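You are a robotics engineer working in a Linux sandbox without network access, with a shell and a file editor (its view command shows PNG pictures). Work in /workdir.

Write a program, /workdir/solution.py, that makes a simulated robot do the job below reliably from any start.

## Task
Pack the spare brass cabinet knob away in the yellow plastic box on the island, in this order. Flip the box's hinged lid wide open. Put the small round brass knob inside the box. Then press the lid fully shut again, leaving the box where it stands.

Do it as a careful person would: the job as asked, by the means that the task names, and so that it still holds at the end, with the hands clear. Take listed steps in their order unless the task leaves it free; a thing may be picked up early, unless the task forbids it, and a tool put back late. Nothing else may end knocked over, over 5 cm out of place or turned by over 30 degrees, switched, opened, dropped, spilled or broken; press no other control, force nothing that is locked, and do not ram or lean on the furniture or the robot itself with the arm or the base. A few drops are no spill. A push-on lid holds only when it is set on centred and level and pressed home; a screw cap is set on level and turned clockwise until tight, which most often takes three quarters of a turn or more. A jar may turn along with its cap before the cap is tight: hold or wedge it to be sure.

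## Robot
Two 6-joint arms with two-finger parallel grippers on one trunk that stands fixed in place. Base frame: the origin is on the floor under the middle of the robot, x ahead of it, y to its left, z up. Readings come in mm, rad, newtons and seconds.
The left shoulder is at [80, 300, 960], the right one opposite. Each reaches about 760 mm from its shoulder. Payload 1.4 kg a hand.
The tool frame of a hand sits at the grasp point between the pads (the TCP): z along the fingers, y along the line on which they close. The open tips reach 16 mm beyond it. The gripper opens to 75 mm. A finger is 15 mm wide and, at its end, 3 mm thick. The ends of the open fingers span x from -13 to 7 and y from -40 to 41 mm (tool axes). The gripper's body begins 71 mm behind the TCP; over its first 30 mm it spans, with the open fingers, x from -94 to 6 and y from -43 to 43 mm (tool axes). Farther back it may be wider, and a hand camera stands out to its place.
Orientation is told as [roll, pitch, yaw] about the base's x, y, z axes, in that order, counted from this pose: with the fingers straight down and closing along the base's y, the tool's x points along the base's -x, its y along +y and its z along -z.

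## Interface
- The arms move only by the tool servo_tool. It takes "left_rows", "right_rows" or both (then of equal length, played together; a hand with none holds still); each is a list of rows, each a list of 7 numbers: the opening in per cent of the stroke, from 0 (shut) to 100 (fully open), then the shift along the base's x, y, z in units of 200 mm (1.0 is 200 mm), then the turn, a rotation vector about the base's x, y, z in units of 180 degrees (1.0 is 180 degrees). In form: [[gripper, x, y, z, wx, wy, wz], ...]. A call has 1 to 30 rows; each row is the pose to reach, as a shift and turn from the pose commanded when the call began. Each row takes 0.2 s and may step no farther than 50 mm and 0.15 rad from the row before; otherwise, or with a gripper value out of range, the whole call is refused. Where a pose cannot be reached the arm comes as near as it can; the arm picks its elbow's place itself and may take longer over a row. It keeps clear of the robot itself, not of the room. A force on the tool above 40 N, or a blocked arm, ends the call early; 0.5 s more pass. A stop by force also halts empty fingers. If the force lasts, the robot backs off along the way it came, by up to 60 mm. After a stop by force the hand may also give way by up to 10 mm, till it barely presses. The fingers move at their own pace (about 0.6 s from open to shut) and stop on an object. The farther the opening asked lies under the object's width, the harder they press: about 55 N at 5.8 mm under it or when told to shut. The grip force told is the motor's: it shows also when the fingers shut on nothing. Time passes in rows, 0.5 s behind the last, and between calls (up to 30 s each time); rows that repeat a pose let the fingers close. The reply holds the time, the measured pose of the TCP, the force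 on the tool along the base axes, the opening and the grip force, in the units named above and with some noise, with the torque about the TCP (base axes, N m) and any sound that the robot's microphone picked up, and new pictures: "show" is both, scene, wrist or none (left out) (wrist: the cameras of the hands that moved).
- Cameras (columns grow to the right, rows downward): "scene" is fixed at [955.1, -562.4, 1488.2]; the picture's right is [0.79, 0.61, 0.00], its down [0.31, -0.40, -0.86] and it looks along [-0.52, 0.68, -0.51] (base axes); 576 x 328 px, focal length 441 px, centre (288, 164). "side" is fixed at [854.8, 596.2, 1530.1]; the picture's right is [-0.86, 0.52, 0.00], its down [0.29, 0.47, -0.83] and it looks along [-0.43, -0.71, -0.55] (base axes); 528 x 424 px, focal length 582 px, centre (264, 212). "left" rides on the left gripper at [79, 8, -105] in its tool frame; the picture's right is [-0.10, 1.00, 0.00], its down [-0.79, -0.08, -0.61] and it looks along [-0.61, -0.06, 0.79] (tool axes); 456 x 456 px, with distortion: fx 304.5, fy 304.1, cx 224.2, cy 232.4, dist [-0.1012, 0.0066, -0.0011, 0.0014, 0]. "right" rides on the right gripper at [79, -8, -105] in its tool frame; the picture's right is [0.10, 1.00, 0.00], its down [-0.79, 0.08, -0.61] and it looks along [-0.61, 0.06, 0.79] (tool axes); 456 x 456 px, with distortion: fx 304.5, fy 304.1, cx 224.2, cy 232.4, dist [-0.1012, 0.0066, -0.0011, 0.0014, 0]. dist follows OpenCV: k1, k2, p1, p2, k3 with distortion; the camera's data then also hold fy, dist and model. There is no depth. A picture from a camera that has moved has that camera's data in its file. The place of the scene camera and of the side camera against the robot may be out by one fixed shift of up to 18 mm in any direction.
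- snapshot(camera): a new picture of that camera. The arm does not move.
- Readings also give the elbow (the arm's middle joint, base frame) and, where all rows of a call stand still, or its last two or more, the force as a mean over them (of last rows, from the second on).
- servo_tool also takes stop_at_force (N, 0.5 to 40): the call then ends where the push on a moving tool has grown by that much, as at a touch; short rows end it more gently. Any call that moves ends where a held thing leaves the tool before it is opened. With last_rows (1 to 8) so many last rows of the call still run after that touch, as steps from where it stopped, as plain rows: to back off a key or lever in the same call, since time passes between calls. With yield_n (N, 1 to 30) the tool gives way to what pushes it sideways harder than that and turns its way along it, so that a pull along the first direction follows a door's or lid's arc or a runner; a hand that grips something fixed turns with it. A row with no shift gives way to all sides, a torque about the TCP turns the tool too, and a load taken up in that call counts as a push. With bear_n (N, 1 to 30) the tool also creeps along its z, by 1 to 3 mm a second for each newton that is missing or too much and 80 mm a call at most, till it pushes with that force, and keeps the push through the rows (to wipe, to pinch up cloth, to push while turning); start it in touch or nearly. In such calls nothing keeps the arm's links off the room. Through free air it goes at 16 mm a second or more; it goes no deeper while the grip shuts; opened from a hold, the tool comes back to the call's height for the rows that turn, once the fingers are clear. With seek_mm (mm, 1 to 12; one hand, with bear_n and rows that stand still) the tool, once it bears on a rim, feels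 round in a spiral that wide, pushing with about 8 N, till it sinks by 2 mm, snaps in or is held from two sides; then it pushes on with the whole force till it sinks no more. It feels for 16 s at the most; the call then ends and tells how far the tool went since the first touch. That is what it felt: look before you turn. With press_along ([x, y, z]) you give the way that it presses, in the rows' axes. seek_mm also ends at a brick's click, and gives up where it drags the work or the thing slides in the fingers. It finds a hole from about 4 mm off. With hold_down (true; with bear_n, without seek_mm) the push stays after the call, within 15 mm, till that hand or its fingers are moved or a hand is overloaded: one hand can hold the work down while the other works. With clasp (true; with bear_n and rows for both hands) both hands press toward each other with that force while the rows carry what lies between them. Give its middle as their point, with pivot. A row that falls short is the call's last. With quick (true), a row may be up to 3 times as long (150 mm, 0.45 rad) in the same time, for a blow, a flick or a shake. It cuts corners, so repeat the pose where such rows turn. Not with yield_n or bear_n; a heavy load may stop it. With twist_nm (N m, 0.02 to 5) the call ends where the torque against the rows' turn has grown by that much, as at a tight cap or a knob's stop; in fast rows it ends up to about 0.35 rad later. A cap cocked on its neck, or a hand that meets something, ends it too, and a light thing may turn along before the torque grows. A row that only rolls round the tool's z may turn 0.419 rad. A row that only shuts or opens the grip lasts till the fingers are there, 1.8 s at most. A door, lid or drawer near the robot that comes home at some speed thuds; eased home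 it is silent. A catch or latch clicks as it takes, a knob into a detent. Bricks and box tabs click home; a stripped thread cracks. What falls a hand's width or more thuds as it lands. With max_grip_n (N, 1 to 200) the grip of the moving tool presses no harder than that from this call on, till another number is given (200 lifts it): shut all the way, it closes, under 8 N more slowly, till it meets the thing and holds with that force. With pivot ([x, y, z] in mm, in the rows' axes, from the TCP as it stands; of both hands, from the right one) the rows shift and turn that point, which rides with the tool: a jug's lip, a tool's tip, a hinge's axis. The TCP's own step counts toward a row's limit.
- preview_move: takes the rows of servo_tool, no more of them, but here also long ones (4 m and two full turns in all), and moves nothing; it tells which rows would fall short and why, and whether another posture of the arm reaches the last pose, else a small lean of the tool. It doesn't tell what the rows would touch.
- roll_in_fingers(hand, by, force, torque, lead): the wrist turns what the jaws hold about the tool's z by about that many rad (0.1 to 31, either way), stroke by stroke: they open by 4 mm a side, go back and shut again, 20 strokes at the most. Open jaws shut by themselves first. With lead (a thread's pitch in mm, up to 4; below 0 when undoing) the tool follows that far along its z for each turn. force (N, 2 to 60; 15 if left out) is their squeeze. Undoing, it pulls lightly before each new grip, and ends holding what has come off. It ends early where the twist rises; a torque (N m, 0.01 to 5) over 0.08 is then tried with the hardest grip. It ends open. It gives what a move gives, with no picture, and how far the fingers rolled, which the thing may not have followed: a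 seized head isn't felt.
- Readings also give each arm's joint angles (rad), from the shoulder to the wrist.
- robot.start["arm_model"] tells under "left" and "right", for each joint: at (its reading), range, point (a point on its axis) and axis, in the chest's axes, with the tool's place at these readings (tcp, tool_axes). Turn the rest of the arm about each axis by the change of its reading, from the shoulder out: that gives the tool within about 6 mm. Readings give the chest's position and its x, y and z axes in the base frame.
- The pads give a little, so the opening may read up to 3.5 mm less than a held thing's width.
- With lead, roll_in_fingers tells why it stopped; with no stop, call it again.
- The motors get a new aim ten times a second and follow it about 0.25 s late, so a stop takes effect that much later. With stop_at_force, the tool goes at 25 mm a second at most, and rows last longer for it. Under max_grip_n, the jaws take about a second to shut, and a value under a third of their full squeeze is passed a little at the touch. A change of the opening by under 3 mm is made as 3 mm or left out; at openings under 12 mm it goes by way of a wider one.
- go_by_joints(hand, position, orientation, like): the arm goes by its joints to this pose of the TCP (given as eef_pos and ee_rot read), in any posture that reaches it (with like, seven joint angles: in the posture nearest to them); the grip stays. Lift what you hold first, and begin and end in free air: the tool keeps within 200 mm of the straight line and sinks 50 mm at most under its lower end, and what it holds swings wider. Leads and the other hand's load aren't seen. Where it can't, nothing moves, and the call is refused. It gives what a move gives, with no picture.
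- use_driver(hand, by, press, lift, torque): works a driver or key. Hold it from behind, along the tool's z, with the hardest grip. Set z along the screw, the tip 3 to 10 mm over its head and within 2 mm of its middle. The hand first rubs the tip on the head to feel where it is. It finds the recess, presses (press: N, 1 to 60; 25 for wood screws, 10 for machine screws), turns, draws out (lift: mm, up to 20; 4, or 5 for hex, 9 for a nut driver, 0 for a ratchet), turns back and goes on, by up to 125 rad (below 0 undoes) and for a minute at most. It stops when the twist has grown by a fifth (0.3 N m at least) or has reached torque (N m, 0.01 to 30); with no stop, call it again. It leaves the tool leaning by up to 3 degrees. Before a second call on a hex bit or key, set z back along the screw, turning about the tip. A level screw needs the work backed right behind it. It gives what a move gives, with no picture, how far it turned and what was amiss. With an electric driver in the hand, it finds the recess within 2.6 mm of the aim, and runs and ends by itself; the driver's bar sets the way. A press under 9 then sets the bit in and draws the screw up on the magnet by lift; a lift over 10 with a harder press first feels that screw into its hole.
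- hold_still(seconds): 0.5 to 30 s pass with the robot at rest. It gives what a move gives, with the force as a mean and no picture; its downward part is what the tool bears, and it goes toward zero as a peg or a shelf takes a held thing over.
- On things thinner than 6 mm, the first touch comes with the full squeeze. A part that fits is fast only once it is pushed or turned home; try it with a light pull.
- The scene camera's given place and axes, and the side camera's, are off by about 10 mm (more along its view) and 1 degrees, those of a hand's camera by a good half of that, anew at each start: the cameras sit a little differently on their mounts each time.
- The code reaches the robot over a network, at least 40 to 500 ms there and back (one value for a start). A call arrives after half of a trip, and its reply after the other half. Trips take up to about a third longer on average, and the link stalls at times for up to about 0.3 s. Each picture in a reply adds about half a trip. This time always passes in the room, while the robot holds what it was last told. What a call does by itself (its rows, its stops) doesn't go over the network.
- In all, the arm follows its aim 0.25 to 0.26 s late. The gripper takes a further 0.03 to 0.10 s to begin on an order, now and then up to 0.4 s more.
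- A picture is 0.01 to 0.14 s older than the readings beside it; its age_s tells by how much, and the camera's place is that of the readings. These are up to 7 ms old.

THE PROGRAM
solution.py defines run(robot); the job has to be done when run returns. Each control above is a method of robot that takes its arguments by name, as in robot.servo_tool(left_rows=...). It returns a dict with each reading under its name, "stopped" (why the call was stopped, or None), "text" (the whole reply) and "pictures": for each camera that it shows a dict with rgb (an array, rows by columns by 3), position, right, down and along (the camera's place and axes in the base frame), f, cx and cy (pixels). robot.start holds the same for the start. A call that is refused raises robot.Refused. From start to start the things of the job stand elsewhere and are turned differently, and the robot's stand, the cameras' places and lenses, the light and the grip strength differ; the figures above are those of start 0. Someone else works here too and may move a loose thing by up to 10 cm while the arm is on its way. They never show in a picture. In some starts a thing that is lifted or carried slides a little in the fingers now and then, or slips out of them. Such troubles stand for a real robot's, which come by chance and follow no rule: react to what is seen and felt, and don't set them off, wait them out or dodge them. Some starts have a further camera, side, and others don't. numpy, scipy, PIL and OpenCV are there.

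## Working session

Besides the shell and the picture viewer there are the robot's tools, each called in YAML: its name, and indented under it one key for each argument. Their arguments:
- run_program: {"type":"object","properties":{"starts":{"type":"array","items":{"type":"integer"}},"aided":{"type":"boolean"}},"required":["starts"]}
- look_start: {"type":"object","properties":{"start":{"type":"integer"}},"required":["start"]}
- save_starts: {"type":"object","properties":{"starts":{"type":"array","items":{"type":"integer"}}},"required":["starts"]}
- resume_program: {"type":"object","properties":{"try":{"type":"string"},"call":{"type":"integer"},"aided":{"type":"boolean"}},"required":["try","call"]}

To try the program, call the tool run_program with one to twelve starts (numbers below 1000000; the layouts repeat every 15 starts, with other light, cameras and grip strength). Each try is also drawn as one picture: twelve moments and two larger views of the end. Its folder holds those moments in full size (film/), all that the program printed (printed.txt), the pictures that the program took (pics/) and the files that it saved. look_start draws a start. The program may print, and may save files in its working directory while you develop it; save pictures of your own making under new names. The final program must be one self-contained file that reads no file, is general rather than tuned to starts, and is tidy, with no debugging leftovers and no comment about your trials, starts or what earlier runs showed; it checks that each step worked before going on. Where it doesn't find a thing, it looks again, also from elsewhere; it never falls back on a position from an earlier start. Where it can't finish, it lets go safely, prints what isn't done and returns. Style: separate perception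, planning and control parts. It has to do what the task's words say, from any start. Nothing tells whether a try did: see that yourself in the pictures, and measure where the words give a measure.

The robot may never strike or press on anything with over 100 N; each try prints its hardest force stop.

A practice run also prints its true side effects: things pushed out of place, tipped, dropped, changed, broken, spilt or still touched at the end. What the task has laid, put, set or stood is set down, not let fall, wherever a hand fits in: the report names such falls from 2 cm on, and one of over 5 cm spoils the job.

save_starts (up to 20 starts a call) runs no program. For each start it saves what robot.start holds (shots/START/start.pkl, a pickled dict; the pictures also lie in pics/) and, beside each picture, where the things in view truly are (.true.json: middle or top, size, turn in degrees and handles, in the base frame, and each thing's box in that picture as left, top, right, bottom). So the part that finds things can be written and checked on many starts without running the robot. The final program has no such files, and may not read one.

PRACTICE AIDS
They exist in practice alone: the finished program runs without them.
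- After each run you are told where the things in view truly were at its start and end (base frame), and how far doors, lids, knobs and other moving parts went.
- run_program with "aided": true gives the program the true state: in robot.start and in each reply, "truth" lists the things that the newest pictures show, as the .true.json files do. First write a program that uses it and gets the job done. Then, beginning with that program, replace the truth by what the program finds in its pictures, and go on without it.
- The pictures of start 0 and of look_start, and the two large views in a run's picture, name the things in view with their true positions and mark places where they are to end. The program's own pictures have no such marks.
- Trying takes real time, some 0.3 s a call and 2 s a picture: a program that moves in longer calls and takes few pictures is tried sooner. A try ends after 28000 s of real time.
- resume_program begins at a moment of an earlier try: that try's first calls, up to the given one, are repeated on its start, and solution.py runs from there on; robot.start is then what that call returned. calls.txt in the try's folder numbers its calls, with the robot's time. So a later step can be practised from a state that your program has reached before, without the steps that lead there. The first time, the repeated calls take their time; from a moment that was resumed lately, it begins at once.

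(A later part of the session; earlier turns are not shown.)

```bash
cd /workdir && cat src/c_kin.py src/d_plan.py
```

```text
JOINTS = [0, 1, 3, 4, 5, 6]
DOWN = np.diag([-1.0, 1.0, -1.0])
FRICTION = np.array([5, 11, 11, 8, 8, 4]) * 1e-3  # rad by which a joint trails its aim
STIFFNESS = np.array([80, 80, 80, 10, 10, 10.0])  # N m / rad


def aim(heading, tilt, roll=0.0):
    """Tool axes that lean by tilt from straight down toward heading, rolled about the fingers (degrees)."""
    heading, tilt, roll = (np.radians(a)[..., None] for a in np.broadcast_arrays(heading, tilt, roll))
    return turn(heading * [0, 0, 1]) @ turn(tilt * [0, -1, 0]) @ DOWN @ turn(roll * [0, 0, 1])


def angle_about(axis, a, b):
    """The turn about an axis that takes direction a to b."""
    dot = lambda u, v: (u * v).sum(-1)
    return np.arctan2(dot(np.cross(a, b), axis), dot(a, b) - dot(a, axis) * dot(b, axis))


class Arm:
    """Kinematics of one arm: a turning base, three parallel joints and a two-joint wrist. All work on stacks too."""

    def __init__(self, start, name):
        model, chest = start["arm_model"][name], np.array(start["chest position"])
        self.side = 1 if name == "left" else -1
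        self.home, self.limits = np.array(model["at"])[JOINTS], np.array(model["range"])[JOINTS]
        self.points, self.axes = np.array(model["point"])[JOINTS] + chest, unit(np.array(model["axis"])[JOINTS])
        self.tool = Pose(Rot.from_matrix(np.array(model["tool_axes"]).T).as_matrix(), model["tcp"] + chest)
        self.points[4] += self.axes[4] * ((self.points[5] - self.points[4]) @ self.axes[4])
        self.straight = self.home[2] - angle_about(self.axes[1], *np.diff(self.points[1:4], axis=0))
        self.limits[2, 0], self.limits[3, 1], self.wrist_loss = self.straight + 0.25, self.limits[3, 1] - 0.03, 0.0

    def chain(self, q):
        """The tool's pose, and a point on each joint's axis and its direction."""
        turns = turn((q - self.home)[..., None] * self.axes)
        link, points, axes = Pose(np.eye(3) + 0 * turns[..., 0, :, :], 0 * q[..., :3]), [], []
        for k in range(6):
            points.append(link @ self.points[k])
            axes.append(link.R @ self.axes[k])
            link = holding(link.R @ turns[..., k, :, :], self.points[k], points[-1])
        return link @ self.tool, np.stack(points, -2), np.stack(axes, -2)

    def forward(self, q):
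        return self.chain(q)[0]

    def solve(self, goal):
        """Joint angles of a pose, elbow up. They lie outside the joints' ranges where it is out of reach."""
        (base, shoulder, elbow, pitch, wrist, _), (up, side, _, _, bend, roll) = self.points, self.axes
        hand = goal @ self.tool.inv()
        q1 = angle_about(up, wrist - base, hand @ wrist - base)
        hand = hand.turned(-q1[..., None] * up, base)
        fingers = hand.R @ roll
        q5 = (np.arcsin(np.clip(fingers @ side, -1, 1)) - np.arcsin(roll @ side)) * np.sign(np.cross(bend, roll) @ side)
        bent = turn(q5[..., None] * bend)
        nod = angle_about(side, bent @ roll, fingers)
        nodded = turn(nod[..., None] * side)
        q6 = angle_about(fingers, nodded @ bend, hand.R @ bend)
        reach, upper, fore = hand @ wrist + nodded @ (pitch - wrist) - shoulder, elbow - shoulder, pitch - elbow
        cosine = (norm(reach) ** 2 - upper @ upper - fore @ fore) / (2 * norm(upper) * norm(fore))
        q3 = np.arccos(np.clip(cosine, -1, 1)) - angle_about(side, upper, fore)
        q2 = angle_about(side, upper + turn(q3[..., None] * side) @ fore, reach)
        q = self.home + np.stack([q1, q2, q3, nod - q2 - q3, q5, q6], -1)
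        return (q + np.pi) % (2 * np.pi) - np.pi

    def highest(self, q):
        """The upper ends of the ranges. The wrist meets its stop sooner as the elbow straightens."""
        return self.limits[:, 1] - np.eye(6)[3] * (self.wrist_loss + 0.07 / np.maximum(q[..., 2:3] - self.straight, 0.2))

    def room(self, q):
        """How far the joint nearest to the end of its range is from it; below zero out of reach."""
        return np.minimum(q - self.limits[:, 0], self.highest(q) - q).min(-1)

    def within(self, q, margin=0.01):
        return np.clip(q, self.limits[:, 0] + margin, self.limits[:, 1] - margin)

    def well_within(self, q):
        return self.within(np.minimum(q, self.highest(q)))

    def spare(self, q):
        """How much farther the arm could stretch."""
        return norm(np.diff(self.points[1:4], axis=0)).sum() * (1 - np.cos((q[..., 2] - self.straight) / 2))

    def give(self, q, force, point, torque=np.zeros(3)):
        """How far the joints must be sent beyond q for a tool point to push with this force and torque (N mm)."""
        pose, points, axes = self.chain(q)
        levers = np.cross(axes, (apply(pose.R, point) + pose.p)[..., None, :] - points)
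        return (apply(levers, force) + apply(axes, torque)) / 1000 / STIFFNESS


FINGER = np.array([(16, -6.5, 3), (0, -22, 6), (-14, -36, 9), (-35, -60, 17), (-52, -94, 25)])  # z, back edge, thickness
LIP_END, LIP_OUT, LIP_UNDER = 35.0, 74.3, 46.5
OPEN, TOP = 75.0, 75.0
BOARDS = 22.0  # flat things lying about are no higher than this


def finger_points(width, depths):
    """Points on the edges of both fingers at these distances from their tips, in the tool frame."""
    z = 16.0 - np.asarray(depths)
    back, thick = (np.interp(-z, -FINGER[:, 0], FINGER[:, k]) for k in (1, 2))
    return np.array([(x, s * (width / 2 + y), z[k]) for k in range(len(z))
                     for x in (6.5, back[k]) for y in (0, thick[k]) for s in (1, -1)])


def palm_balls(side):
    """The hand behind its fingers, as balls in the tool frame: centres and radii."""
    balls = [(x, y, z, 12) for x in np.linspace(-82, -6, 4) for y in (-31, 0, 31) for z in (-74,)]
    balls += [(x, y, -62, 0) for x in (-94, -44, 6) for y in (-43, 43)]
    balls += [(-44, 0, z, 32) for z in (-105, -135, -165)]
    balls += [(77, 8 * side, -115, 19)] + [(x, 8 * side, -120, 7) for x in (10, 30, 50)]
    balls = np.array(balls, float)
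    return balls[:, :3], balls[:, 3]


def arm_balls(arm, q, width):
    """Forearm, hand and fingers as balls in the base frame."""
    pose, joints, _ = arm.chain(q)
    palm, radii = palm_balls(arm.side)
    fingers = finger_points(width, [0, 25, 50, 68])
    share = np.linspace(0, 1, 7)[:, None]
    fore = joints[..., 2:3, :] * (1 - share) + joints[..., 3:4, :] * share
    centres = np.concatenate([pose @ np.vstack([fingers, palm]), fore, joints[..., 4:5, :]], -2)
    return centres, np.r_[np.zeros(len(fingers)), radii, np.full(8, 40.0)]


def arm_cover(arm, q, width):
    """Balls that together cover the hand and the forearm."""
    P, r = arm_balls(arm, q, width)
    fingers = finger_points(width, np.arange(0, 69, 8)).reshape(-1, 2, 4, 3)
    blades = np.linspace(fingers[:, 0], fingers[:, 1], 6).reshape(-1, 3)
    return np.vstack([P, arm.forward(q) @ blades]), np.r_[r, np.zeros(len(blades))] + 9


def gap_between(a, b):
    """Least distance between two sets of balls; the first may be a stack."""
    (P, r), (Q, s) = a, b
    squares = (P * P).sum(-1)[..., None] + (Q * Q).sum(-1) - 2 * P @ Q.T
    return (np.sqrt(np.maximum(squares, 0)) - r[:, None] - s).min((-1, -2))


def outside_wall(P):
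    """Level distance of points (box frame) from the box's outline at the seam."""
    d = np.abs(P[..., :2]) - [HALF_DEPTH - CORNER, HALF_LENGTH - CORNER]
    return norm(np.maximum(d, 0)) + np.minimum(d.max(-1), 0) - CORNER


def box_distance(P, angle=0.0):
    """Distance of points (box frame) from the box with its lid at an angle; a wide open box is hollow."""
    distances = []
    for Q, low, high in ((P, 0, SEAM_Z), (lid_pose(angle).inv() @ P, SEAM_Z, TOP)):
        out = outside_wall(Q) + 0.115 * np.abs(np.clip(Q[..., 2], low, high) - SEAM_Z)
        if angle > 1 and low == 0:
            out = np.abs(out + 1.5) - 1.5
        up = np.maximum(low - Q[..., 2], Q[..., 2] - high)
        distances.append(np.hypot(np.maximum(out, 0), np.maximum(up, 0)) + np.minimum(np.maximum(out, up), 0))
    return np.minimum(*distances)


def grid(*axes):
    return [a.ravel() for a in np.meshgrid(*axes)]


def about(axis, degrees):
    return turn(np.radians(degrees)[..., None] * np.asarray(axis, float))


def least_room(arm, box, *poses):
    return np.min([arm.room(arm.solve(box @ pose)) for pose in poses], 0)


class Pry:
    """A corner of the lower fingertip stands on the base's rim beside the lip; a twist raises its face under the lip."""
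    LEVER, TILT, YAW = 6.5, 57.0, 13.0
    DIPS = np.array([-34.0, -22, -12, -3, 4, 9, 13, 17, 21])

    def __init__(self, side):
        self.side, self.dips, self.tilts, self.yaws = side, self.DIPS, self.TILT + 0 * self.DIPS, self.YAW + 0 * self.DIPS
        self.corner = np.array([6.5, side * OPEN / 2, 16])
        self.seat = np.array([HALF_DEPTH - 1, side * (LIP_END + self.LEVER), SEAM_Z + 0.4])

    def axes(self, dip, tilt, yaw):
        return about([self.side, 0, 0], dip) @ aim(180 + self.side * yaw, tilt, -90 * self.side)

    def pose(self, offset=(0, 0, 0), dip=None):
        """The tool in the box frame, its fingertip sloping down toward the lip by dip degrees; at first by the most."""
        dip = self.dips[-1] if dip is None else dip
        R = self.axes(dip, np.interp(dip, self.dips, self.tilts), np.interp(dip, self.dips, self.yaws))
        return holding(R, self.corner, self.seat + offset)


class Backstop:
    """The jaws straddle the box's back edge: one fingertip stands behind the wall, the other presses on the top."""
    AWAY = np.array([-12.0, 0, 16])

    def __init__(self, pose, opening, wall, top, skew, note=""):
        self.pose, self.opening, self.wall, self.top, self.skew, self.note = pose, opening, wall, top, skew, note

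    def load(self, push, press):
        """Force and torque about the lower fingertip, in the box frame."""
        down = np.array([0, 0, -press])
        return down + [push, push * self.skew, 0], np.cross(apply(self.pose.R, self.top - self.wall), down)


def plan_pry(arm, box, side):
    """A rating and the pry of an arm at one end of the lip. At each dip the fingers lie as well as they can reach."""
    pry, (palm, radii) = Pry(side), palm_balls(arm.side)
    tilts, yaws = grid(np.arange(45.0, 76, 1.5), np.arange(5.5, 30, 1.5))
    poses = holding(pry.axes(pry.dips[:, None], tilts, yaws), pry.corner, pry.seat)
    room = least_room(arm, box, poses, poses.shifted([12, 0, 4])) - np.interp(pry.dips, [-12, 4], [0.03, 0.06])[:, None]
    fits = (room > 0) & (((poses @ palm)[..., 2] - radii).min(-1) > BOARDS + 6)
    cost = np.where(fits, (tilts - pry.TILT) ** 2 + (yaws - pry.YAW) ** 2 * np.where(yaws < pry.YAW, 3, 1), np.inf)
    n = np.cumprod(fits.any(1)).sum()
    if n < 5:
        return -np.inf, None
    pry.dips, pry.tilts, pry.yaws = pry.dips[:n], tilts[cost.argmin(1)][:n], yaws[cost.argmin(1)][:n]
    return 0.7 - np.minimum(np.sqrt(cost.min(1)), 30) @ [0.01, 0.03, 0.06, 0.03, 0.01, 0.005, 0.005, 0.004, 0.003], pry


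def straddles(R, opening):
    """Lays jaws with these axes on the box's back edge. Gives the poses of those that fit, and both touching points."""
    each, fingers = np.arange(len(R)), finger_points(opening, np.arange(0, 49, 4)).reshape(-1, 2, 3)
    upper, lower = (np.moveaxis(fingers[:, (sign * R[:, 2, 1] < 0).astype(int)], 0, 1) for sign in (1, -1))
    U, L = (F @ np.swapaxes(R, 1, 2) for F in (upper, lower))
    on_top = U[..., 2].argmin(1)
    rise = TOP - U[each, on_top, 2]
    z = L[..., 2] + rise[:, None]
    heights, insets = np.array(BASE_PROFILE + LID_PROFILE).T
    depth = np.where(z < TOP, L[..., 0] + HALF_DEPTH - np.interp(z, heights, insets), -999)
    on_wall = depth.argmax(1)
    poses = Pose(R, np.c_[-depth[each, on_wall], -L[each, on_wall, 1], rise])
    wall, top = lower[each, on_wall], upper[each, on_top]
    x, height = (apply(R, top) + poses.p)[:, 0], z[each, on_wall]
    fit = (x > -52) & (x < -36) & (height < 58) & (z.min(1) > BOARDS + 10)
    return poses[fit], wall[fit], top[fit]


def plan_backstop(arm, box, pry, prying_arm):
    """The best way for an arm to hold the box from behind against the pry: a rating and the backstop."""
    q = prying_arm.solve(box @ pry.pose(dip=-5))
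    other = [arm_balls(prying_arm, a, OPEN) for a in (q, q + prying_arm.give(q, box.R @ [-18, 0, -4], pry.corner))]
    toward = np.degrees(np.arctan2(*(box.p - arm.points[0])[1::-1]))
    R = box.R.T @ aim(*grid(toward + np.arange(-90, 91, 6), np.arange(35, 81, 5), np.arange(-180, 180, 10)))
    R = R[(np.abs(R[:, 2, 1]) > 0.3) & (R[:, 2, 1] * R[:, 0, 1] > 0) & (R[:, 0, 2] > -0.2)]
    palm, radii = palm_balls(arm.side)
    best = -np.inf, None
    for opening in (28.0, 36.0, 44.0, 54.0):
        laid = straddles(R, opening)
        for skew in (0, -0.08, 0.08, -0.16, 0.16):
            poses, wall, top = laid
            poses = poses.shifted([0, pry.seat[1] - 3 * pry.side - 2 * HALF_DEPTH * skew, 0])
            body, q = poses @ palm, arm.solve(box @ poses)
            room = np.minimum(arm.room(q), arm.room(arm.solve(box @ poses.shifted(Backstop.AWAY))))
            W, T = (apply(poses.R, point) + poses.p for point in (wall, top))
            keep = ((room > 0.05) & (np.abs(T[:, 1]) < 75) & ((body[..., 2] - radii).min(1) > BOARDS + 15)
                    & ((box_distance(body) - radii).min(1) > 7))
            if not keep.any():
                continue
            poses, wall, top, q, room, W, T = (a[keep] for a in (poses, wall, top, q, room, W, T))
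            force, torque = Backstop(poses, opening, wall, top, skew).load(15, 10)
            sent = q + arm.give(q, box.R @ force, wall, torque @ box.R.T)
            lead, room = norm(arm.forward(sent).p - (box @ poses).p), np.minimum(room, arm.room(sent) + 0.03)
            closing = (10 * (T[:, 0] - HINGE[0]) + 15 * np.maximum(W[:, 2] - HINGE[2], 0)) / (LIP_OUT - HINGE[0])
            gap = np.minimum(*(gap_between(arm_balls(arm, mine, opening), theirs) for mine, theirs in zip((q, sent), other)))
            rating = (5 * np.minimum(room, 0.15) + 10 * np.minimum(room - 0.04, 0) - 0.004 * lead - 0.15 * closing - 4 * abs(skew)
                      - 0.015 * np.maximum(40 - gap, 0) - 0.02 * np.maximum(35 - arm.spare(q), 0))
            k = rating.argmax()
            note = f'room {room[k]:.2f} spare {arm.spare(q[k]):.0f} lead {lead[k]:.0f} gap {gap[k]:.0f} w {opening} skew {skew} cl {closing[k]:.1f} W {W[k]} T {T[k]} z {poses.R[k][:, 2]}'
            best = max(best, (rating[k], Backstop(poses[k], opening, wall[k], top[k], skew, note)), key=lambda pair: pair[0])
            if rating[k] > 0.1:
                break
    return best


def plan_unlatching(arms, box):
    """Ways to unlatch the lid, best first: the name of the prying arm, its pry and the other arm's backstop."""
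    ways = []
    for name, other in (("left", "right"), ("right", "left")):
        for side in (1, -1):
            arm = arms[name]
            rating, pry = plan_pry(arm, box, side)
            if pry:
                more, backstop = plan_backstop(arms[other], box, pry, arm)
< truncated lines 283-285 >
...: -way[0])


class Way:
    """Places (box frame) that a point of the tool passes while the tool keeps its axes."""

    def __init__(self, R, point, places, rating, note=""):
        self.poses, self.point, self.places, self.rating = [holding(R, point, place) for place in places], point, places, rating
        self.note = note


def all_axes(arm, box, place, headings, tilts, rolls):
    """Tool axes in the box frame, with headings counted from the arm's own direction to a place."""
    toward = np.degrees(np.arctan2(*(box @ np.asarray(place, float) - arm.points[0])[1::-1]))
    return box.R.T @ aim(*grid(toward + np.asarray(headings), tilts, rolls))


def plan_way(arm, box, R, points, places, opening, angles, liking=0.0, fingers=3.0, ground=BOARDS, load=None):
    """Picks from a stack of tool axes those with which the arm passes all places best.

    The lid stands at one of angles at each place. The fingers behind their tips keep the distance fingers from the box,
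    and the hand keeps above the height ground. load is a force that the arm has to give at the last place.
    """
    points, places = np.broadcast_to(points, (len(R), 3)), np.broadcast_to(places, (len(R),) + np.shape(places)[-2:])
    q = arm.solve(box @ holding(R[:, None], points[:, None], places))
    room = arm.room(q).min(1)
    rating = liking + 5 * np.minimum(room, 0.2) - 0.02 * np.maximum(35 - arm.spare(q).min(1), 0)
    if load is not None:
        sent = q[:, -1] + arm.give(q[:, -1], box.R @ load, points)
        rating += 10 * np.minimum(arm.room(sent), 0) - 0.005 * norm(arm.forward(sent).p - arm.forward(q[:, -1]).p)
    best = np.argsort(-np.where(room > 0.03, rating, -np.inf))[:min((room > 0.03).sum(), 1500)]
    if not len(best):
        return None
    blades, clear, low = finger_points(opening, np.arange(12, 69, 7)), np.inf, np.inf
    for k, angle in enumerate(angles):
        P, r = arm_balls(arm, q[best, k], opening)
        P, r, F = box.inv() @ P[:, 32:], r[32:], box.inv() @ arm.forward(q[best, k]) @ blades
        clear = np.minimum(clear, np.minimum((box_distance(P, angle) - r).min(1), box_distance(F, angle).min(1) + 8 - fingers))
        low = np.minimum(low, (P[..., 2] - r).min(1) - ground)
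    rating = rating[best] + 0.04 * np.minimum(clear, 20) + 0.02 * np.minimum(low, 20) - 99 * ((clear < 8) | (low < 0))
    k, i = rating.argmax(), best[rating.argmax()]
    note = f'r {rating[k]:.2f} room {room[i]:.2f} spare {arm.spare(q[i]).min():.0f} clear {clear[k]:.0f} low {low[k]:.0f} tilt {np.degrees(np.arccos(-R[i][2, 2])):.0f} z {R[i][:, 2]} y {R[i][:, 1]} at {places[i][-1]}'
    return Way(R[i], points[i], places[i], rating[k], note) if rating[k] > -50 else None


def around_hinge(degrees, radius):
    return HINGE + radius * np.array([np.cos(np.radians(degrees)), 0, np.sin(np.radians(degrees))])


def best_of(ways):
    return max(filter(None, ways), key=lambda way: way.rating, default=None)


def plan_opening(arm, box):
    """The lower fingertip comes up under the lip, slips under the rim and pushes the lid over its dead point."""
    yaw, tilt, side = grid(np.arange(-40, 41, 5), np.arange(56, 77, 2), [1, -1])
    points = np.c_[-6.5 * side * np.clip(-yaw / 10, -1, 1), side * OPEN / 2, np.full(len(yaw), 16)]
    arc = [(12, 125), (20, 123), (30, 122), (45, 119), (60, 116), (78, 114), (95, 113), (113, 113)]
    places = [(92, 0, 43), (72, 0, 42), (67, 0, 46), (60, 0, 50), (55, 0, 56)] + [around_hinge(*a) for a in arc]
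    liking = -0.015 * np.abs(yaw) - 0.01 * (tilt - 66) ** 2
    return plan_way(arm, box, aim(180 + yaw, tilt, -90 * side), points, places, OPEN, [AJAR], liking)


def plan_closing(arm, box):
    """The shut fingers reach behind the open lid and draw it forward until it tips."""
    R = all_axes(arm, box, [-120, 0, 0], np.arange(-90, 91, 12), np.arange(20, 101, 10), np.arange(-180, 180, 30))
    angles, ways = np.radians([105, 105, 105, 92, 78, 64, 52]), []
    for gap in (8, 18, 30):
        for x, y in ((25, 0), (15, -60), (15, 60), (35, -72), (35, 72)):
            places = np.array([lid_pose(a) @ np.array([x, y, TOP + gap]) for a in angles])
            places[:2] += 10 * lid_pose(WIDE).R[:, 2]
            places = places - R[:, None, :, 2] * np.r_[45, np.zeros(6)][:, None]
            ways.append(plan_way(arm, box, R, [0, 0, 16], places, 0, angles, -0.02 * gap - 0.002 * abs(y), fingers=0))
        if best_of(ways) and best_of(ways).rating > 1:
            break
    return best_of(ways)


def plan_pressing(arm, box):
    """The shut fingers press on the lid's top, near its front."""
    R = all_axes(arm, box, [40, 0, 0], np.arange(-40, 41, 10), np.arange(0, 61, 5), np.arange(-90, 91, 30))
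    corners = finger_points(0, [0])
    points = corners[(R[:, 2] @ corners.T).argmin(1)] * [1, 0, 1]
    return plan_way(arm, box, R, points, [(40, 0, TOP + 30), (40, 0, TOP)], 0, [AJAR, 0], load=[0, 0, -28])


def plan_nudging(arm, box, move, touch, out):
    """The shut fingers come against a wall whose normal is out, go along with a move of the box, and leave it."""
    corners = finger_points(0, [0])
    near = touch + out * np.array([[30], [14], [0]]) + [[0, 0, 55], [0, 0, 0], [0, 0, 0]]
    R = all_axes(arm, box, touch, np.arange(-90, 91, 10), np.arange(30, 86, 5), np.arange(-180, 180, 30))
    square = np.minimum(-R[:, :, 2] @ out, -R[:, :, 2] @ move.R @ out)
    R, square = R[square > 0.1], square[square > 0.1]
    return plan_way(arm, box, R, corners[(out @ R @ corners.T).argmin(1)], np.vstack([near, move @ near[::-1]]),
                    0, [0, 0, 0], np.minimum(square, 0.6), fingers=-3, ground=BOARDS + 6)


def plan_sliding(arms, box, move):
    """A way for each hand, to take the box between them and slide it to a pose of its own frame."""
    pairs = []
    for across, half, along in ((0, HALF_DEPTH, 52), (0, HALF_DEPTH, -52), (1, HALF_LENGTH, 30), (1, HALF_LENGTH, -30)):
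        left, middle = np.eye(3)[across] * np.copysign(1, box.R[1, across]), np.eye(3)[1 - across] * along + [0, 0, 36]
        pairs.append([plan_nudging(arm, box, move, middle + arm.side * (half - 1) * left, arm.side * left) for arm in arms.values()])
    return max(filter(all, pairs), key=lambda ways: min(way.rating for way in ways), default=None)


def ease(arms, box):
    """How well the arms reach all that has to be done to the lid of a box standing so."""
    ratings = [best_of(planner(arm, box) for arm in arms.values()) for planner in (plan_opening, plan_closing, plan_pressing)]
    ways = all(ratings) and plan_unlatching(arms, box)
    return min(ways[0][0], *(np.array([way.rating for way in ratings]) - [0.7, 0.2, 0])) if ways else -np.inf


def plan_stand(arms, box, knob, edge):
    """The pose nearest to the box's own in which its lid can be worked with ease, or None."""
    inward = unit((sum(arm.points[0] for arm in arms.values()) / 2 - box.p) * [1, 1, 0])
    changes = zip(*grid([0, -12, 12, -22, 22, -32, 32, -42, 42], [0, 35, 70]))
    for degrees, pull in sorted(changes, key=lambda change: np.hypot(change[0] / 30, change[1] / 45))[1:]:
        goal = box.turned([0, 0, np.radians(degrees)], box.p).shifted(pull * inward)
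        free = (not pull or goal.p[0] > edge + 80) and outside_wall(goal.inv() @ knob) > 35
        if free and plan_sliding(arms, box, box.inv() @ goal) and plan_sliding(arms, goal, goal.inv() @ box) and ease(arms, goal) > 0.5:
            return goal


KNOB_HOLD, KNOB_GAP = 14.0, 48.0  # the fingertips' height on the knob, and their opening around it
CARRY = 60.0  # the height of the knob's underside on its way
FLOOR_SPOTS = np.array(grid([-25, 0, 25], [-56, -28, 0, 28, 56], [FLOOR])).T


def knob_points(R):
    """Where the middle of the knob's underside lies in the tool frame when fingers with these axes hold its foot."""
    lowest = np.where(R[:, 2, :1] > 0, [-6.5, 0, 16], [6.5, 0, 16])
    along = R[:, 2] * [1, 0, 1]
    middle = unit(np.array([-0.38, 0, -0.92]))
    foot = np.array([0, 0, 16]) + middle * ((24.5 - KNOB_HOLD + ((lowest - [0, 0, 16]) * along).sum(1)) / (along @ middle))[:, None]
    return foot - 24.5 * R[:, 2]


def level_axes(arm, box, place):
    """Tool axes whose jaws close about level."""
    R = all_axes(arm, box, place, np.arange(-80, 81, 8), np.arange(2, 61, 3), np.arange(-90, 91, 8) + 2)
    return R[(np.abs(R[:, 2, 1]) < 0.17) & (R[:, 2, 0] < 0.2)]


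def plan_picking(arm, box, knob, angle):
    """The fingers come down on either side of the knob, which stands at this place of the box frame."""
    R = level_axes(arm, box, knob)
    places = knob + [0, 0, 1] * np.array([[CARRY], [30], [0]])
    liking = 1.0 * -R[:, 2, 2] - 4 * np.abs(R[:, 2, 1])
    return plan_way(arm, box, R, knob_points(R), places, KNOB_GAP, [angle] * 3, liking, fingers=5, ground=4)


def plan_placing(arm, box, picking, spots=FLOOR_SPOTS, angle=WIDE):
    """The knob, held as it was picked, goes down onto the best of these spots of the box frame."""
    R, ways = level_axes(arm, box, spots.mean(0)), []
    lean = np.arccos(np.clip(R[:, 2] @ picking.poses[0].R[2], -1, 1))
    R, lean = R[lean < 0.8], lean[lean < 0.8]
    for spot in spots:
        places = np.array([[*spot[:2], z] for z in (CARRY, 30, spot[2])]) + np.maximum(16 * np.sin(lean) - 4, 0)[:, None, None] * [0, 0, 1]
        liking = -1.2 * lean - 4 * np.abs(R[:, 2, 1]) - 0.004 * norm((spot - spots.mean(0)) * [2, 1, 0])
        ways.append(plan_way(arm, box, R, picking.point, places, 35, [angle] * 3, liking, fingers=6, ground=7))
    return best_of(ways)


def plan_packing(arms, box, knob):
    """Which arm best takes the knob from a place into the open box: a rating, its name, and its two ways."""
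    plans = [(-np.inf, None, None, None)]
    for name, arm in arms.items():
        picking = plan_picking(arm, box, knob, WIDE)
        placing = picking and plan_placing(arm, box, picking)
        if placing:
            plans.append((min(picking.rating - 1, placing.rating), name, picking, placing))
    return max(plans, key=lambda plan: plan[0])


def plan_relay(arms, box, knob, angle, edge):
    """Like plan_packing, but the ways lead to a spot on the island from where the knob is easier to pack."""
    xs = min(edge + 70, box.p[0]) + np.array([0, 45, 90])
    spots = box.inv() @ np.array(grid(xs, box.p[1] + np.array([-260, -200, -150, 150, 200]), [box.p[2]])).T
    spots = spots[box_distance(spots[:, None] + [0, 0, 1] * np.array([[20], [110], [170]]), WIDE).min(1) > 55]
    plans = [(-np.inf, None, None, None)]
    for name, arm in arms.items():
        picking = plan_picking(arm, box, knob, angle)
        for spot in spots if picking else []:
            placing = plan_placing(arm, box, picking, spot[None], angle)
            if placing and placing.rating > plans[-1][0]:
                rating = min(placing.rating, plan_packing(arms, box, spot)[0]) - 0.001 * norm(spot - knob)
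                plans = sorted(plans + [(rating, name, picking, placing)], key=lambda plan: plan[0])
    return plans[-1]


def clearance(arm, q, width, box, angle, other):
    """How far an arm keeps from the table with what lies on it, the box and the other arm."""
    P, r = arm_balls(arm, q, width)
    table = (P[..., 2] - r).min(-1) - box.p[2] - BOARDS
    return np.minimum(np.minimum(table, (box_distance(box.inv() @ P, angle) - r).min(-1)), gap_between((P, r), other) - 20)


def plan_route(arm, first, last, width, box, angle, other, edge=None):
    """Joint angles to pass between two postures, so that the arm keeps clear. A load also keeps low and beyond x = edge."""
    def raised(q, lift, back, nod):
        pose = arm.forward(q)
        inward = unit((arm.points[0] - pose.p) * [1, 1, 0])
        pose = pose.turned(nod * np.cross([0, 0, 1], inward), pose.p).shifted(back * inward + [0, 0, lift])
        return [arm.well_within(arm.solve(pose))]

    def rate(route):
        path = np.vstack([np.linspace(a, b, 12) for a, b in zip(route, route[1:])])
        clear, tips = clearance(arm, path, width, box, angle, other), arm.forward(path) @ np.array([0, 0, 16.0])
        travel = np.r_[0, np.cumsum(norm(np.diff(tips, axis=0)))]
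        wanted = np.minimum(np.minimum(clear[0] + 0.2 * travel, clear[-1] + 0.2 * (travel[-1] - travel)), 40)
        rating = min((clear - wanted).min() + 3, 0) - 0.004 * travel[-1] - 0.3 * len(route)
        if edge is not None:
            rating -= 0.2 * max(min(edge, tips[0, 0], tips[-1, 0]) - tips[:, 0].min(), 0) + 0.03 * tips[:, 2].max()
        return rating

    lifts = [(50, 0, 0), (10, 80, 0), (100, 0, 0), (100, 80, 0), (170, 0, 0), (170, 70, 0), (170, 160, 0)]
    if edge is not None:
        lifts = [(20, 0, 0)] + lifts[:6] + [(lift, back, nod) for lift in (100, 165) for back in (-50, 0) for nod in (0.45, 0.8)]
    starts, ends = ([[]] + [raised(q, *lift) for lift in lifts] for q in (first, last))
    return max(([first] + a + b + [last] for a in starts for b in ends), key=rate)[1:]


FRONT = np.array([(45, 0, 45), (HALF_DEPTH, -50, 30), (HALF_DEPTH, 50, 30)])  # what has to be seen of the box's front


def plan_view(arm, work, width, box, angle, other, targets, steep=0.45):
    """A posture, as like a working pose as can be, from which the hand's camera sees points of the box frame.

    It aims at the first of them. If that belongs to the box, as much of the box as can be is in view too.
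    """
    q, camera, target = arm.solve(work), mount(arm.side), np.atleast_2d(targets)[0]
    change = np.stack(grid([0], [0], [0], [-0.3, 0, 0.3, 0.6, 0.9], [-0.4, 0, 0.4], [-0.8, -0.4, 0, 0.4, 0.8]), -1)
    spots = np.stack(grid([-0.3, 0, 0.3], [-0.45, -0.3, -0.15], [1]), -1)
    spots = np.vstack([unit(spots) * d for d in (210, 250, 300, 350)])
    R = np.repeat(arm.forward(q + change).R, len(spots), 0)
    poses = holding(R, np.tile(camera @ spots, (len(change), 1)), box @ target)
    views = arm.solve(poses)
    keep = arm.room(views) > 0.05
    views, cameras = views[keep], poses[keep] @ camera
    if not len(views):
        return None
    X = cameras.inv() @ box @ np.vstack([BASE[::5], lid_pose(angle) @ LID[::8]])
    shown = ((np.abs(X[..., :2]).max(-1) < 0.7 * X[..., 2]) * np.where(X[..., 1] < 0, 1, 0.6)).mean(1)
    eye, rays = unit(cameras.p - box @ target), cameras.inv() @ box @ np.atleast_2d(targets)[1:]
    behind_fingers = ((rays[..., 1] > -0.17 * rays[..., 2]) & (np.abs(rays[..., 0]) > 0.2 * rays[..., 2])).any(1)
    rating = (0.15 * np.minimum(clearance(arm, views, width, box, angle, other), 35) - norm(views - q) - 1.5 * behind_fingers
              + 4 * shown * (outside_wall(target) < 0) - 0.003 * norm(cameras.p - box @ target)
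              - 3 * np.maximum(steep - eye[:, 2], 0) - 3 * np.maximum(eye[:, 2] - steep - 0.4, 0))
    return views[rating.argmax()]


def plan_lookout(arm, heading):
    """A high posture from which a hand's camera overlooks the island in this direction (degrees)."""
    return arm.solve(Pose(aim(heading, 24), arm.points[0] * [1, 1, 0] + about([0, 0, 1], np.array(heading)) @ [250, 0, 1100]))
```

```bash
cd /workdir && cat src/e_ctl.py; sed -n 1,330p src/f_job.py
```

```text
class Stopped(Exception):
    """The robot ended a move early."""


def between(a, b, step, angle):
    """Poses on the straight way from a to b, without a."""
    w = rotvec(b.R @ a.R.T)
    n = int(max(1, np.ceil(norm(b.p - a.p) / step), np.ceil(norm(w) / angle)))
    return [Pose(turn(w * k / n) @ a.R, a.p + (b.p - a.p) * k / n) for k in range(1, n + 1)]


class Hand:
    """One arm. Its soft joints are sent beyond their goal by what friction and the wanted push hold them back."""

    def __init__(self, robot, name):
        self.robot, self.name, self.arm = robot, name, Arm(robot.start, name)
        self.camera, self.opening, self.rows = mount(self.arm.side), 75.0, []
        self.point, self.box = np.zeros(3), Pose(p=(0, 0, -TABLE_Z))
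        self.grasp, self.clicked, self.partner = None, False, None
        self.rest = self.arm.solve(Pose(aim(12 * self.arm.side, 15), [335, 355 * self.arm.side, 1030]))
        self.read(robot.start)
        self.restart(adrift=False)

    def read(self, reply):
        self.reply, self.q = reply, np.array(reply[self.name + "_joint angles"])[JOINTS]
        self.pose = Pose(Rot.from_euler("xyz", reply[self.name + "_ee_rot"]).as_matrix() @ DOWN, reply[self.name + "_eef_pos"])
        self.width = reply[self.name + "_gripper_width"]
        self.grasp = self.grasp if self.width > 6 else None
        self.clicked |= "heard: click" in reply["text"]

    def restart(self, adrift):
        """Takes the arm's present place as its goal."""
        self.adrift = adrift
        self.command, self.goal, self.lead, self.load, self.rows = self.pose, self.q, np.zeros(6), np.zeros(6), []

    def realign(self):
        """After a stop the robot's command is known only roughly; a move by the joints in free air sets it anew."""
        pose = self.arm.forward(self.goal)
        self.read(self.robot.go_by_joints(hand=self.name, position=pose.p.tolist(), like=self.reply[self.name + "_joint angles"],
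                                          orientation=Rot.from_matrix(pose.R @ DOWN).as_euler("xyz").tolist()))
        self.command, self.lead, self.adrift = pose, np.zeros(6), False
        if norm(self.pose.p - pose.p) > 25:
            self.restart(adrift=True)
            raise Stopped("the arm doesn't follow")

    def wrist_stopped(self):
        """Whether the wrist has met its stop short of its goal. If so, plans keep away from there from now on."""
        stopped = self.q[3] > 1.1 and self.goal[3] - self.q[3] > 0.04
        self.arm.wrist_loss += stopped * max(self.arm.highest(self.q)[3] - self.q[3], 0.02)
        return stopped

    def step(self, q=None, load=None, opening=None):
        """Queues one row."""
        if q is not None and np.isfinite(q).all():
            q = self.arm.within(q)
            self.lead, self.goal = np.clip(self.lead + 6 * (q - self.goal), -FRICTION, FRICTION), q
        self.load = self.load if load is None else load
        self.opening = self.opening if opening is None else opening
        sent = self.goal + self.lead + self.arm.give(self.goal, self.load[:3], self.point, self.load[3:])
        pose = self.arm.forward(self.arm.within(sent, 0.005))
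        self.rows += [(p, self.opening) for p in between(self.rows[-1][0] if self.rows else self.command, pose, 45, 0.14)]
        return self

    def wait(self, rows, opening=None):
        for _ in range(rows):
            self.step(opening=opening)
        return self

    def line(self, pose, step=15.0):
        for between_pose in between(self.arm.forward(self.goal), pose, step, step / 150):
            self.step(self.arm.solve(between_pose))
        return self

    def swing(self, q, pace=1.0):
        """Queues a straight line in the joints that eases in and out."""
        first = self.goal
        n = int(max(norm(self.arm.forward(q).p - self.arm.forward(first).p) / 28, np.abs(q - first).max() / 0.085) / pace) + 2
        for k in range(1, n + 1):
            self.step(first + (q - first) * (1 - np.cos(np.pi * k / n)) / 2)
        return self

    def push(self, force, torque, rows):
        """Queues a steady change to this load, given in the box frame."""
        for load in np.linspace(self.load, np.r_[self.box.R @ force, self.box.R @ torque], rows + 1)[1:]:
            self.step(load=load)
        return self

    def relative(self, rows):
        """Queued rows as the robot takes them."""
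        return [[float(np.clip(opening / 0.75, 0, 100)), *((pose.p - self.command.p) / 200).tolist(),
                 *(rotvec(pose.R @ self.command.R.T) / np.pi).tolist()] for pose, opening in rows]

    def play(self, **options):
        play((self, self.partner), **options)

    def settle(self, within=1.0, tries=3):
        """Trims the command in free air until the arm reads its goal."""
        for _ in range(tries):
            goal = self.arm.forward(self.goal)
            if norm(goal.p - self.pose.p) < within and norm(rotvec(goal.R @ self.pose.R.T)) < 0.012:
                break
            if self.wrist_stopped():
                raise Stopped("the wrist is at its stop")
            miss, first = self.goal - self.q, self.lead
            held = self.lead + miss
            lead = np.where((np.abs(miss) > 0.0015) & (held * np.sign(miss) < 0.7 * FRICTION), 0.9 * FRICTION * np.sign(miss), held)
            for self.lead in np.linspace(first, np.clip(lead, -0.04, 0.04), 4)[1:]:
                self.step()
            self.play()

    def look(self):
        """A picture from this hand's camera, placed by the calibrated mount."""
        pic = Picture(self.robot.snapshot(camera=self.name)["pictures"][self.name])
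        pic.place, pic.hidden = self.pose @ self.camera, gripper_mask(pic, self.camera, self.width)
        return pic


def play(hands, **options):
    """Runs the queued rows of both hands together. A call that a row ended by falling a little short is taken up again."""
    robot = hands[0].robot
    while any(hand.rows for hand in hands):
        moving = [hand for hand in hands if hand.rows]
        n = min(max(len(hand.rows) for hand in moving), 30)
        parts = {hand: (hand.rows + hand.rows[-1:] * n)[:n] for hand in moving}
        try:
            reply = robot.servo_tool(**{hand.name + "_rows": hand.relative(part) for hand, part in parts.items()}, **options)
            for hand in hands:
                hand.read(reply)
            short = re.search(r"out of reach.*?row (\d+).*?short by ([\d.]+) mm", reply["text"])
            log_short(reply, n, moving)
            if reply["stopped"] or (short and float(short[2]) > 5):
                raise Stopped(reply["stopped"] or short[0])
        except (Stopped, robot.Refused):
            for hand in hands:
                hand.restart(adrift=True)
            raise
        played = int(short[1]) if short else n
        for hand, part in parts.items():
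            hand.command, hand.rows, hand.adrift = part[played - 1][0], hand.rows[played:], hand.adrift or bool(short)


ATTEMPTS = 8


class Failed(Exception):
    """A step did not work."""


def need(value, trouble):
    """Hands on a step's result, or fails if there is none."""
    if value is None or (np.isscalar(value) and not value):
        raise Failed(trouble)
    return value


class Job:
    """What is known of the box and the knob, and the steps of the job. Each hand keeps the box's pose as it sees it."""

    def __init__(self, robot):
        self.robot, self.attempt = robot, 0
        self.hands = {name: Hand(robot, name) for name in ("left", "right")}
        self.hands["left"].partner, self.hands["right"].partner = self.hands["right"], self.hands["left"]
        self.arms = {name: hand.arm for name, hand in self.hands.items()}
        self.fixed = [name for name in ("scene", "side") if name in robot.start["pictures"]]
        self.troubles = Failed, Stopped, robot.Refused
        self.box, self.angle, self.sure_of_front, self.edge = None, 0.0, 0.0, None
        self.watched, self.home = None, None  # the box as the scene camera saw it last, and before it was first touched
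        self.knob, self.inside, self.origin, self.no_knob_at = None, None, None, []
        self.packed, self.pressed = False, False

    # Moving

    def play(self):
        play(list(self.hands.values()))

    def obstacle(self, hand):
        return arm_balls(hand.partner.arm, hand.partner.goal, hand.partner.opening)

    def go(self, hand, q, opening=None):
        """Moves an arm through free air to a posture. A held knob goes slowly and stays over the island."""
        hand.opening = hand.opening if opening is None else opening
        q = hand.arm.well_within(need(q, "no posture gives the view"))
        if np.abs(q - hand.goal).max() > 1e-3:
            for via in plan_route(hand.arm, hand.goal, q, hand.opening, hand.box, self.angle, self.obstacle(hand),
                                  self.edge + 120 if hand.grasp else None):
                hand.swing(via, 0.6 if hand.grasp else 1)
            self.play()
        if not hand.wrist_stopped() and (hand.adrift or norm(hand.pose.p - hand.arm.forward(hand.goal).p) > 35):
            log('REALIGN', hand.name, hand.adrift, hand.pose.p - hand.arm.forward(hand.goal).p)
            hand.realign()

    def reach(self, hand, pose, opening=None):
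        """Moves an arm through free air to a pose in the box frame."""
        self.go(hand, hand.arm.solve(hand.box @ pose), opening)

    def move(self, hand, *poses, step=4.0, within=None):
        """Takes a hand straight through poses in the box frame."""
        for pose in poses:
            hand.line(hand.box @ pose, step)
        self.play()
        if within:
            hand.settle(within)

    def back_off(self, hand, by=40):
        """Takes the load off a hand and draws it back along its fingers, or straight up if they are down beside or in the box."""
        pose = hand.arm.forward(hand.goal)
        tips = hand.box.inv() @ pose @ [0, 0, 16]
        low = tips[2] < 55 and (self.angle > 1 or outside_wall(tips) > 35)
        hand.push((0, 0, 0), (0, 0, 0), 4 * hand.load.any())
        hand.line(pose.shifted([0, 0, 70] if low else [0, 0, 15] - by * pose.R[:, 2]), 7)
        self.play()

    def rest(self, *hands):
        for hand in hands or self.hands.values():
            self.go(hand, hand.rest)

    def recover(self):
        """Gets both hands clear after a step has failed; a held knob goes back to where it was taken."""
        for hand in self.hands.values():
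            for action in (self.put_back, self.put_down) if hand.grasp else ():
                with contextlib.suppress(*self.troubles):
                    action(hand)
        for action in (self.back_off, self.rest):
            for hand in self.hands.values():
                with contextlib.suppress(*self.troubles):
                    if np.abs(hand.goal - hand.rest).max() > 0.1:
                        action(hand)

    def choose(self, planner):
        """The hand for a way, and the way; the other hand gets its turn after failures."""
        ways = [(hand, planner(hand.arm, hand.box)) for hand in self.hands.values()]
        ways = sorted((pair for pair in ways if pair[1]), key=lambda pair: -pair[1].rating)
        hand, way = ways[self.attempt // 2 % len(need(ways or None, "no arm reaches the lid"))]
        log(planner.__name__, hand.name, way.note[:54])
        self.rest(hand.partner)
        return hand, way

    # Looking

    def put_box(self, box):
        self.box = levelled(box)
        for hand in self.hands.values():
            hand.box = self.box

    def look(self, hand):
        pic, other = hand.look(), hand.partner
        P, r = arm_cover(other.arm, other.q, other.width)
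        pic.hide(hand.box @ other.box.inv() @ P, r)
        return pic

    def overviews(self):
        """Pictures of the island: from the fixed cameras, and then, as long as more are wanted, from the hands."""
        self.rest()
        for name in self.fixed:
            pic = Picture(self.robot.snapshot(camera=name)["pictures"][name])
            for hand in self.hands.values():
                pic.hide(*arm_cover(hand.arm, hand.q, hand.width))
            yield pic
        for hand in list(self.hands.values())[::-1]:
            self.rest(hand.partner)
            for heading in (5, -25, -50):
                self.go(hand, plan_lookout(hand.arm, heading * hand.arm.side), OPEN)
                yield self.look(hand)

    def glance(self, place):
        """Has the nearer hand look toward a place from high up."""
        hand = self.hands["left" if place[1] > 0 else "right"]
        self.rest(hand.partner)
        self.go(hand, plan_lookout(hand.arm, np.degrees(np.arctan2(*(place - hand.arm.points[0])[1::-1]))), OPEN)
        return self.look(hand)

    def weigh_front(self, pic, box):
        """Adds what a picture tells of which side is the front, and gives the box's pose the likelier way round."""
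        before = self.sure_of_front * np.sign(self.box.R[:, 0] @ box.R[:, 0]) if self.box else -0.15 * box.R[0, 0]
        votes = 2.0 if self.angle > 1 else before + front_vote(pic, box)
        self.sure_of_front = min(abs(votes), 2.0)
        return box if votes >= 0 else box @ HALF_TURN

    def take_fit(self, fit):
        self.angle = WIDE if fit.angle > 1 else min(self.angle, AJAR)
        self.put_box(self.weigh_front(fit.pic, fit.pose))
        log_box('box', self.box, self.hands['left'], fit.support, fit.count, self.sure_of_front, self.angle)

    def anchored(self, pic):
        """Corrects a picture's place so that the box in it stands where it is known to be."""
        far = dict(tilt=0.015, reaches=(18, 10, 6, 4, 3)) if norm(pic.place.p - self.box.p) > FAR else {}
        fit = best_fit([fit_box(pic, self.box, self.angle, **far)])
        if fit and fit.support > 0.6:
            pic.place = self.box @ fit.pose.inv() @ pic.place
        return pic

    def find_box(self):
        """Looks for the box anywhere on the island, and then once more from the nearer hand."""
        fits = []
        for pic in self.overviews():
            fits.append(locate_box(pic, self.box))
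            if fits[-1] and fits[-1].support > 0.68:
                break
        self.take_fit(need(best_fit(fits), "the box is not to be seen"))
        self.watched = levelled(fits[0].pose) if len(fits) == 1 else None
        closer = locate_box(self.glance(self.box.p), self.box)
        if closer and closer.support > 0.6:
            self.take_fit(closer)
        self.find_front()

    def take_pose(self, hand, pose):
        """Takes over the box's pose as a hand has seen it; the other hand learns of a large change."""
        hand.box = facing_like(pose, hand.box)
        if norm((hand.box.p - self.box.p)[:2]) > 20 and not hand.partner.load.any():
            self.box = hand.partner.box = levelled(hand.box)
            self.watched = None

    def see_box(self, hand, near=False):
        """Fits the box anew in a picture of this hand's camera."""
        pic = self.look(hand)
        fit = fit_box(pic, hand.box, self.angle, **(dict(tilt=0.02, yaw=0.04) if near else {}))
        if not near and not (fit and fit.support > 0.72):
            fit = best_fit([fit, search_box(pic, self.angle)])
        log_fit(hand, fit)
        self.take_pose(hand, need(best_fit([fit]), "the box is not where it was").pose)
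        return pic

    def view(self, hand, work, target, opening, steep=0.45):
        """Takes a hand's camera to where it sees a point of the box frame, in a posture near that of its work."""
        self.go(hand, plan_view(hand.arm, hand.box @ work, opening, hand.box, self.angle, self.obstacle(hand), target, steep), opening)

    def see_lid(self, hand, work, target):
        """Looks from the front whether the lid is shut, ajar or wide open."""
        self.view(hand, work, target, OPEN)
        pic = self.look(hand)
        fit = need(locate_box(pic, hand.box), "the box is not where it was")
        log_fit(hand, fit)
        self.take_pose(hand, fit.pose)
        gap = gap_width(pic, hand.box)
        log('lid', np.degrees(fit.angle), gap, H=hand)
        self.angle = WIDE if fit.angle > 1 else min(self.angle, AJAR) if gap is None else 0.0 if gap < SHUT_GAP else AJAR
        return fit

    def find_front(self):
        """Looks at the box's long sides from close by, until it is clear which of them has the catch."""
        for box in (self.box, self.box @ HALF_TURN):
            for hand in sorted(self.hands.values(), key=lambda hand: norm(box @ [200, 0, 0] - hand.arm.points[0])):
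                way = self.sure_of_front < 0.6 and plan_opening(hand.arm, box)
                if way:
                    self.rest(hand.partner)
                    self.view(hand, hand.box.inv() @ box @ way.poses[0], hand.box.inv() @ box @ FRONT, OPEN)
                    self.put_box(self.weigh_front(self.see_box(hand), hand.box))
                    log_box('front', self.box, hand, self.sure_of_front)

    def check_front(self, hand, pic):
        if self.weigh_front(pic, hand.box) is not hand.box:
            self.put_box(hand.box @ HALF_TURN)
            raise Failed("the catch is on the box's other side")

    def look_inside(self):
        """Looks steeply into the open box for the knob, with one hand after the other."""
        for hand in sorted(self.hands.values(), key=lambda hand: norm(self.box.p - hand.arm.points[0])):
            picking = plan_picking(hand.arm, self.box, np.zeros(3), WIDE)
            if picking:
                self.rest(hand.partner)
                self.view(hand, picking.poses[0], [0, 0, 10], OPEN, steep=0.8)
                place = knob_in_box(self.see_box(hand), hand.box)
                if place is not None:
                    return place

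    def find_knob(self):
        """Looks for the knob on the island and in the box, and tells whether it is found."""
        self.knob = self.inside = None
        for k, pic in enumerate(self.overviews()):
            self.knob = knob_on_island(self.anchored(pic), self.box, self.angle, ruled_out=self.no_knob_at)
            if self.knob is None and k == len(self.fixed) - 1 and self.angle > 1:
                self.inside = self.look_inside()
            if self.knob is not None or self.inside is not None:
                return True
        self.no_knob_at = []

    def see_knob(self, hand):
        """Places the knob anew from a picture of this hand's camera, and tells how far that is from where it was thought."""
        expected, self.knob = self.knob, knob_on_island(self.look(hand), hand.box, self.angle, self.knob)
        if self.knob is None:
            self.no_knob_at.append(expected)
            raise Failed("the knob is not where it was")
        return norm(self.knob - expected)

    def knob_place(self):
        """The knob's place in the box frame."""
        return self.inside if self.knob is None else (self.box.inv() @ self.knob) * [1, 1, 0]

    # The steps

    def get_ready(self):
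        """Raises both hands, and finds how their cameras sit and where the island begins."""
        for hand in self.hands.values():
            hand.line(hand.pose.shifted([-20, 0, 50]), 25).line(hand.arm.forward(hand.rest), 30)
        self.play()
        edges = []
        for hand in self.hands.values():
            pic = hand.look()
            hand.camera = find_mount([pic], hand.arm.side, hand.width)[0]
            pic.place, pic.hidden = hand.pose @ hand.camera, gripper_mask(pic, hand.camera, hand.width)
            edges.append(find_edge(pic))
        log('edges', edges)
        self.edge = max(filter(None, edges), default=np.inf)

    def slide_box(self, goal):
        """Takes the shut box lightly between both hands, slides it to a pose and looks where it has got to."""
        move, self.home = self.box.inv() @ goal, self.home or self.watched
        pairs = list(zip(self.hands.values(), need(plan_sliding(self.arms, self.box, move), "the arms don't reach round the box")))
        self.rest()
        for hand, way in pairs:
            self.view(hand, way.poses[0], [0, 0, 40], OPEN)
            self.see_box(hand)
            self.reach(hand, way.poses[0], 0)
            self.move(hand, way.poses[1], step=10, within=2)
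        for hand, way in pairs:
            hand.point, squeeze = way.point, 6 * unit(way.places[2] - way.places[1])
            hand.line(hand.box @ way.poses[2], 4).push(squeeze, (0, 0, 0), 4)
            for part in between(Pose(), move, 4, 0.04):
                pose = hand.box @ holding(way.poses[2].R, way.point, part @ way.places[2])
                hand.step(hand.arm.solve(pose), np.r_[hand.box.R @ part.R @ squeeze, 0, 0, 0])
        for _ in range(3):
            self.play()
            tips = np.array([hand.pose @ way.point for hand, way in pairs]) * [1, 1, 0]
            lags = np.array([hand.box @ way.places[3] for hand, way in pairs]) * [1, 1, 0] - tips
            across = unit(tips[0] - tips[1])
            log('   lags', *(lags - np.outer([0.5, -0.5], across) * ((lags[0] - lags[1]) @ across)), H=hand)
            for hand, lag in zip(self.hands.values(), lags - np.outer([0.5, -0.5], across) * ((lags[0] - lags[1]) @ across)):
                hand.line(hand.arm.forward(hand.goal).shifted(np.clip(0.8 * lag, -12, 12)), 3)
        self.play()
        for hand, way in pairs:
            hand.swing(hand.arm.solve(hand.box @ way.poses[3])).push((0, 0, 0), (0, 0, 0), 4)
            hand.line(hand.box @ way.poses[4], 4).line(hand.box @ way.poses[5], 12)
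        self.play()
        log('slid', move.p, np.degrees(rotvec(move.R)[2]), [(round(float(w.rating), 1), w.places[2]) for _, w in pairs], H=hand)
        self.put_box(goal)
        self.find_box()

    def ready_box(self):
        """Turns the box a little, or draws it nearer, if the arms can't work its lid where it stands."""
        now = ease(self.arms, self.box)
        log('  ease', now)
        if now < (0.2 if self.attempt < 2 else 0.5):
            need(self.knob is not None or self.find_knob(), "the knob is not to be seen")
            goal = plan_stand(self.arms, self.box, self.knob, self.edge)
            if goal or now < -1:
                self.slide_box(need(goal, "the arms don't reach the lid"))
                need(ease(self.arms, self.box) > 0.2, "the box hasn't come within reach")

    def way_home(self):
        """The next slide, in the box frame, toward where the box stood; None if it is about there, or if that isn't known."""
        if self.home and self.watched:
            now = facing_like(self.watched, self.box)
            move = now.inv() @ facing_like(self.home, now)
            log('  off', move.p, np.degrees(rotvec(move.R)[2]))
            if norm(move.p) > 20 or norm(rotvec(move.R)) > np.radians(8):
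                return between(Pose(), move, 90, 0.75)[0]

    def restore_box(self):
        """Slides the box back to where it stood, if the work has shifted it."""
        if not self.attempt:
            self.find_box()
        move = self.way_home()
        if move:
            self.slide_box(self.box @ move)
            need(not self.way_home(), "the box is not back in its place")
        self.rest()

    def hold_box(self, hand, backstop):
        """Sets the jaws on the box's back edge and presses the box onto the table."""
```

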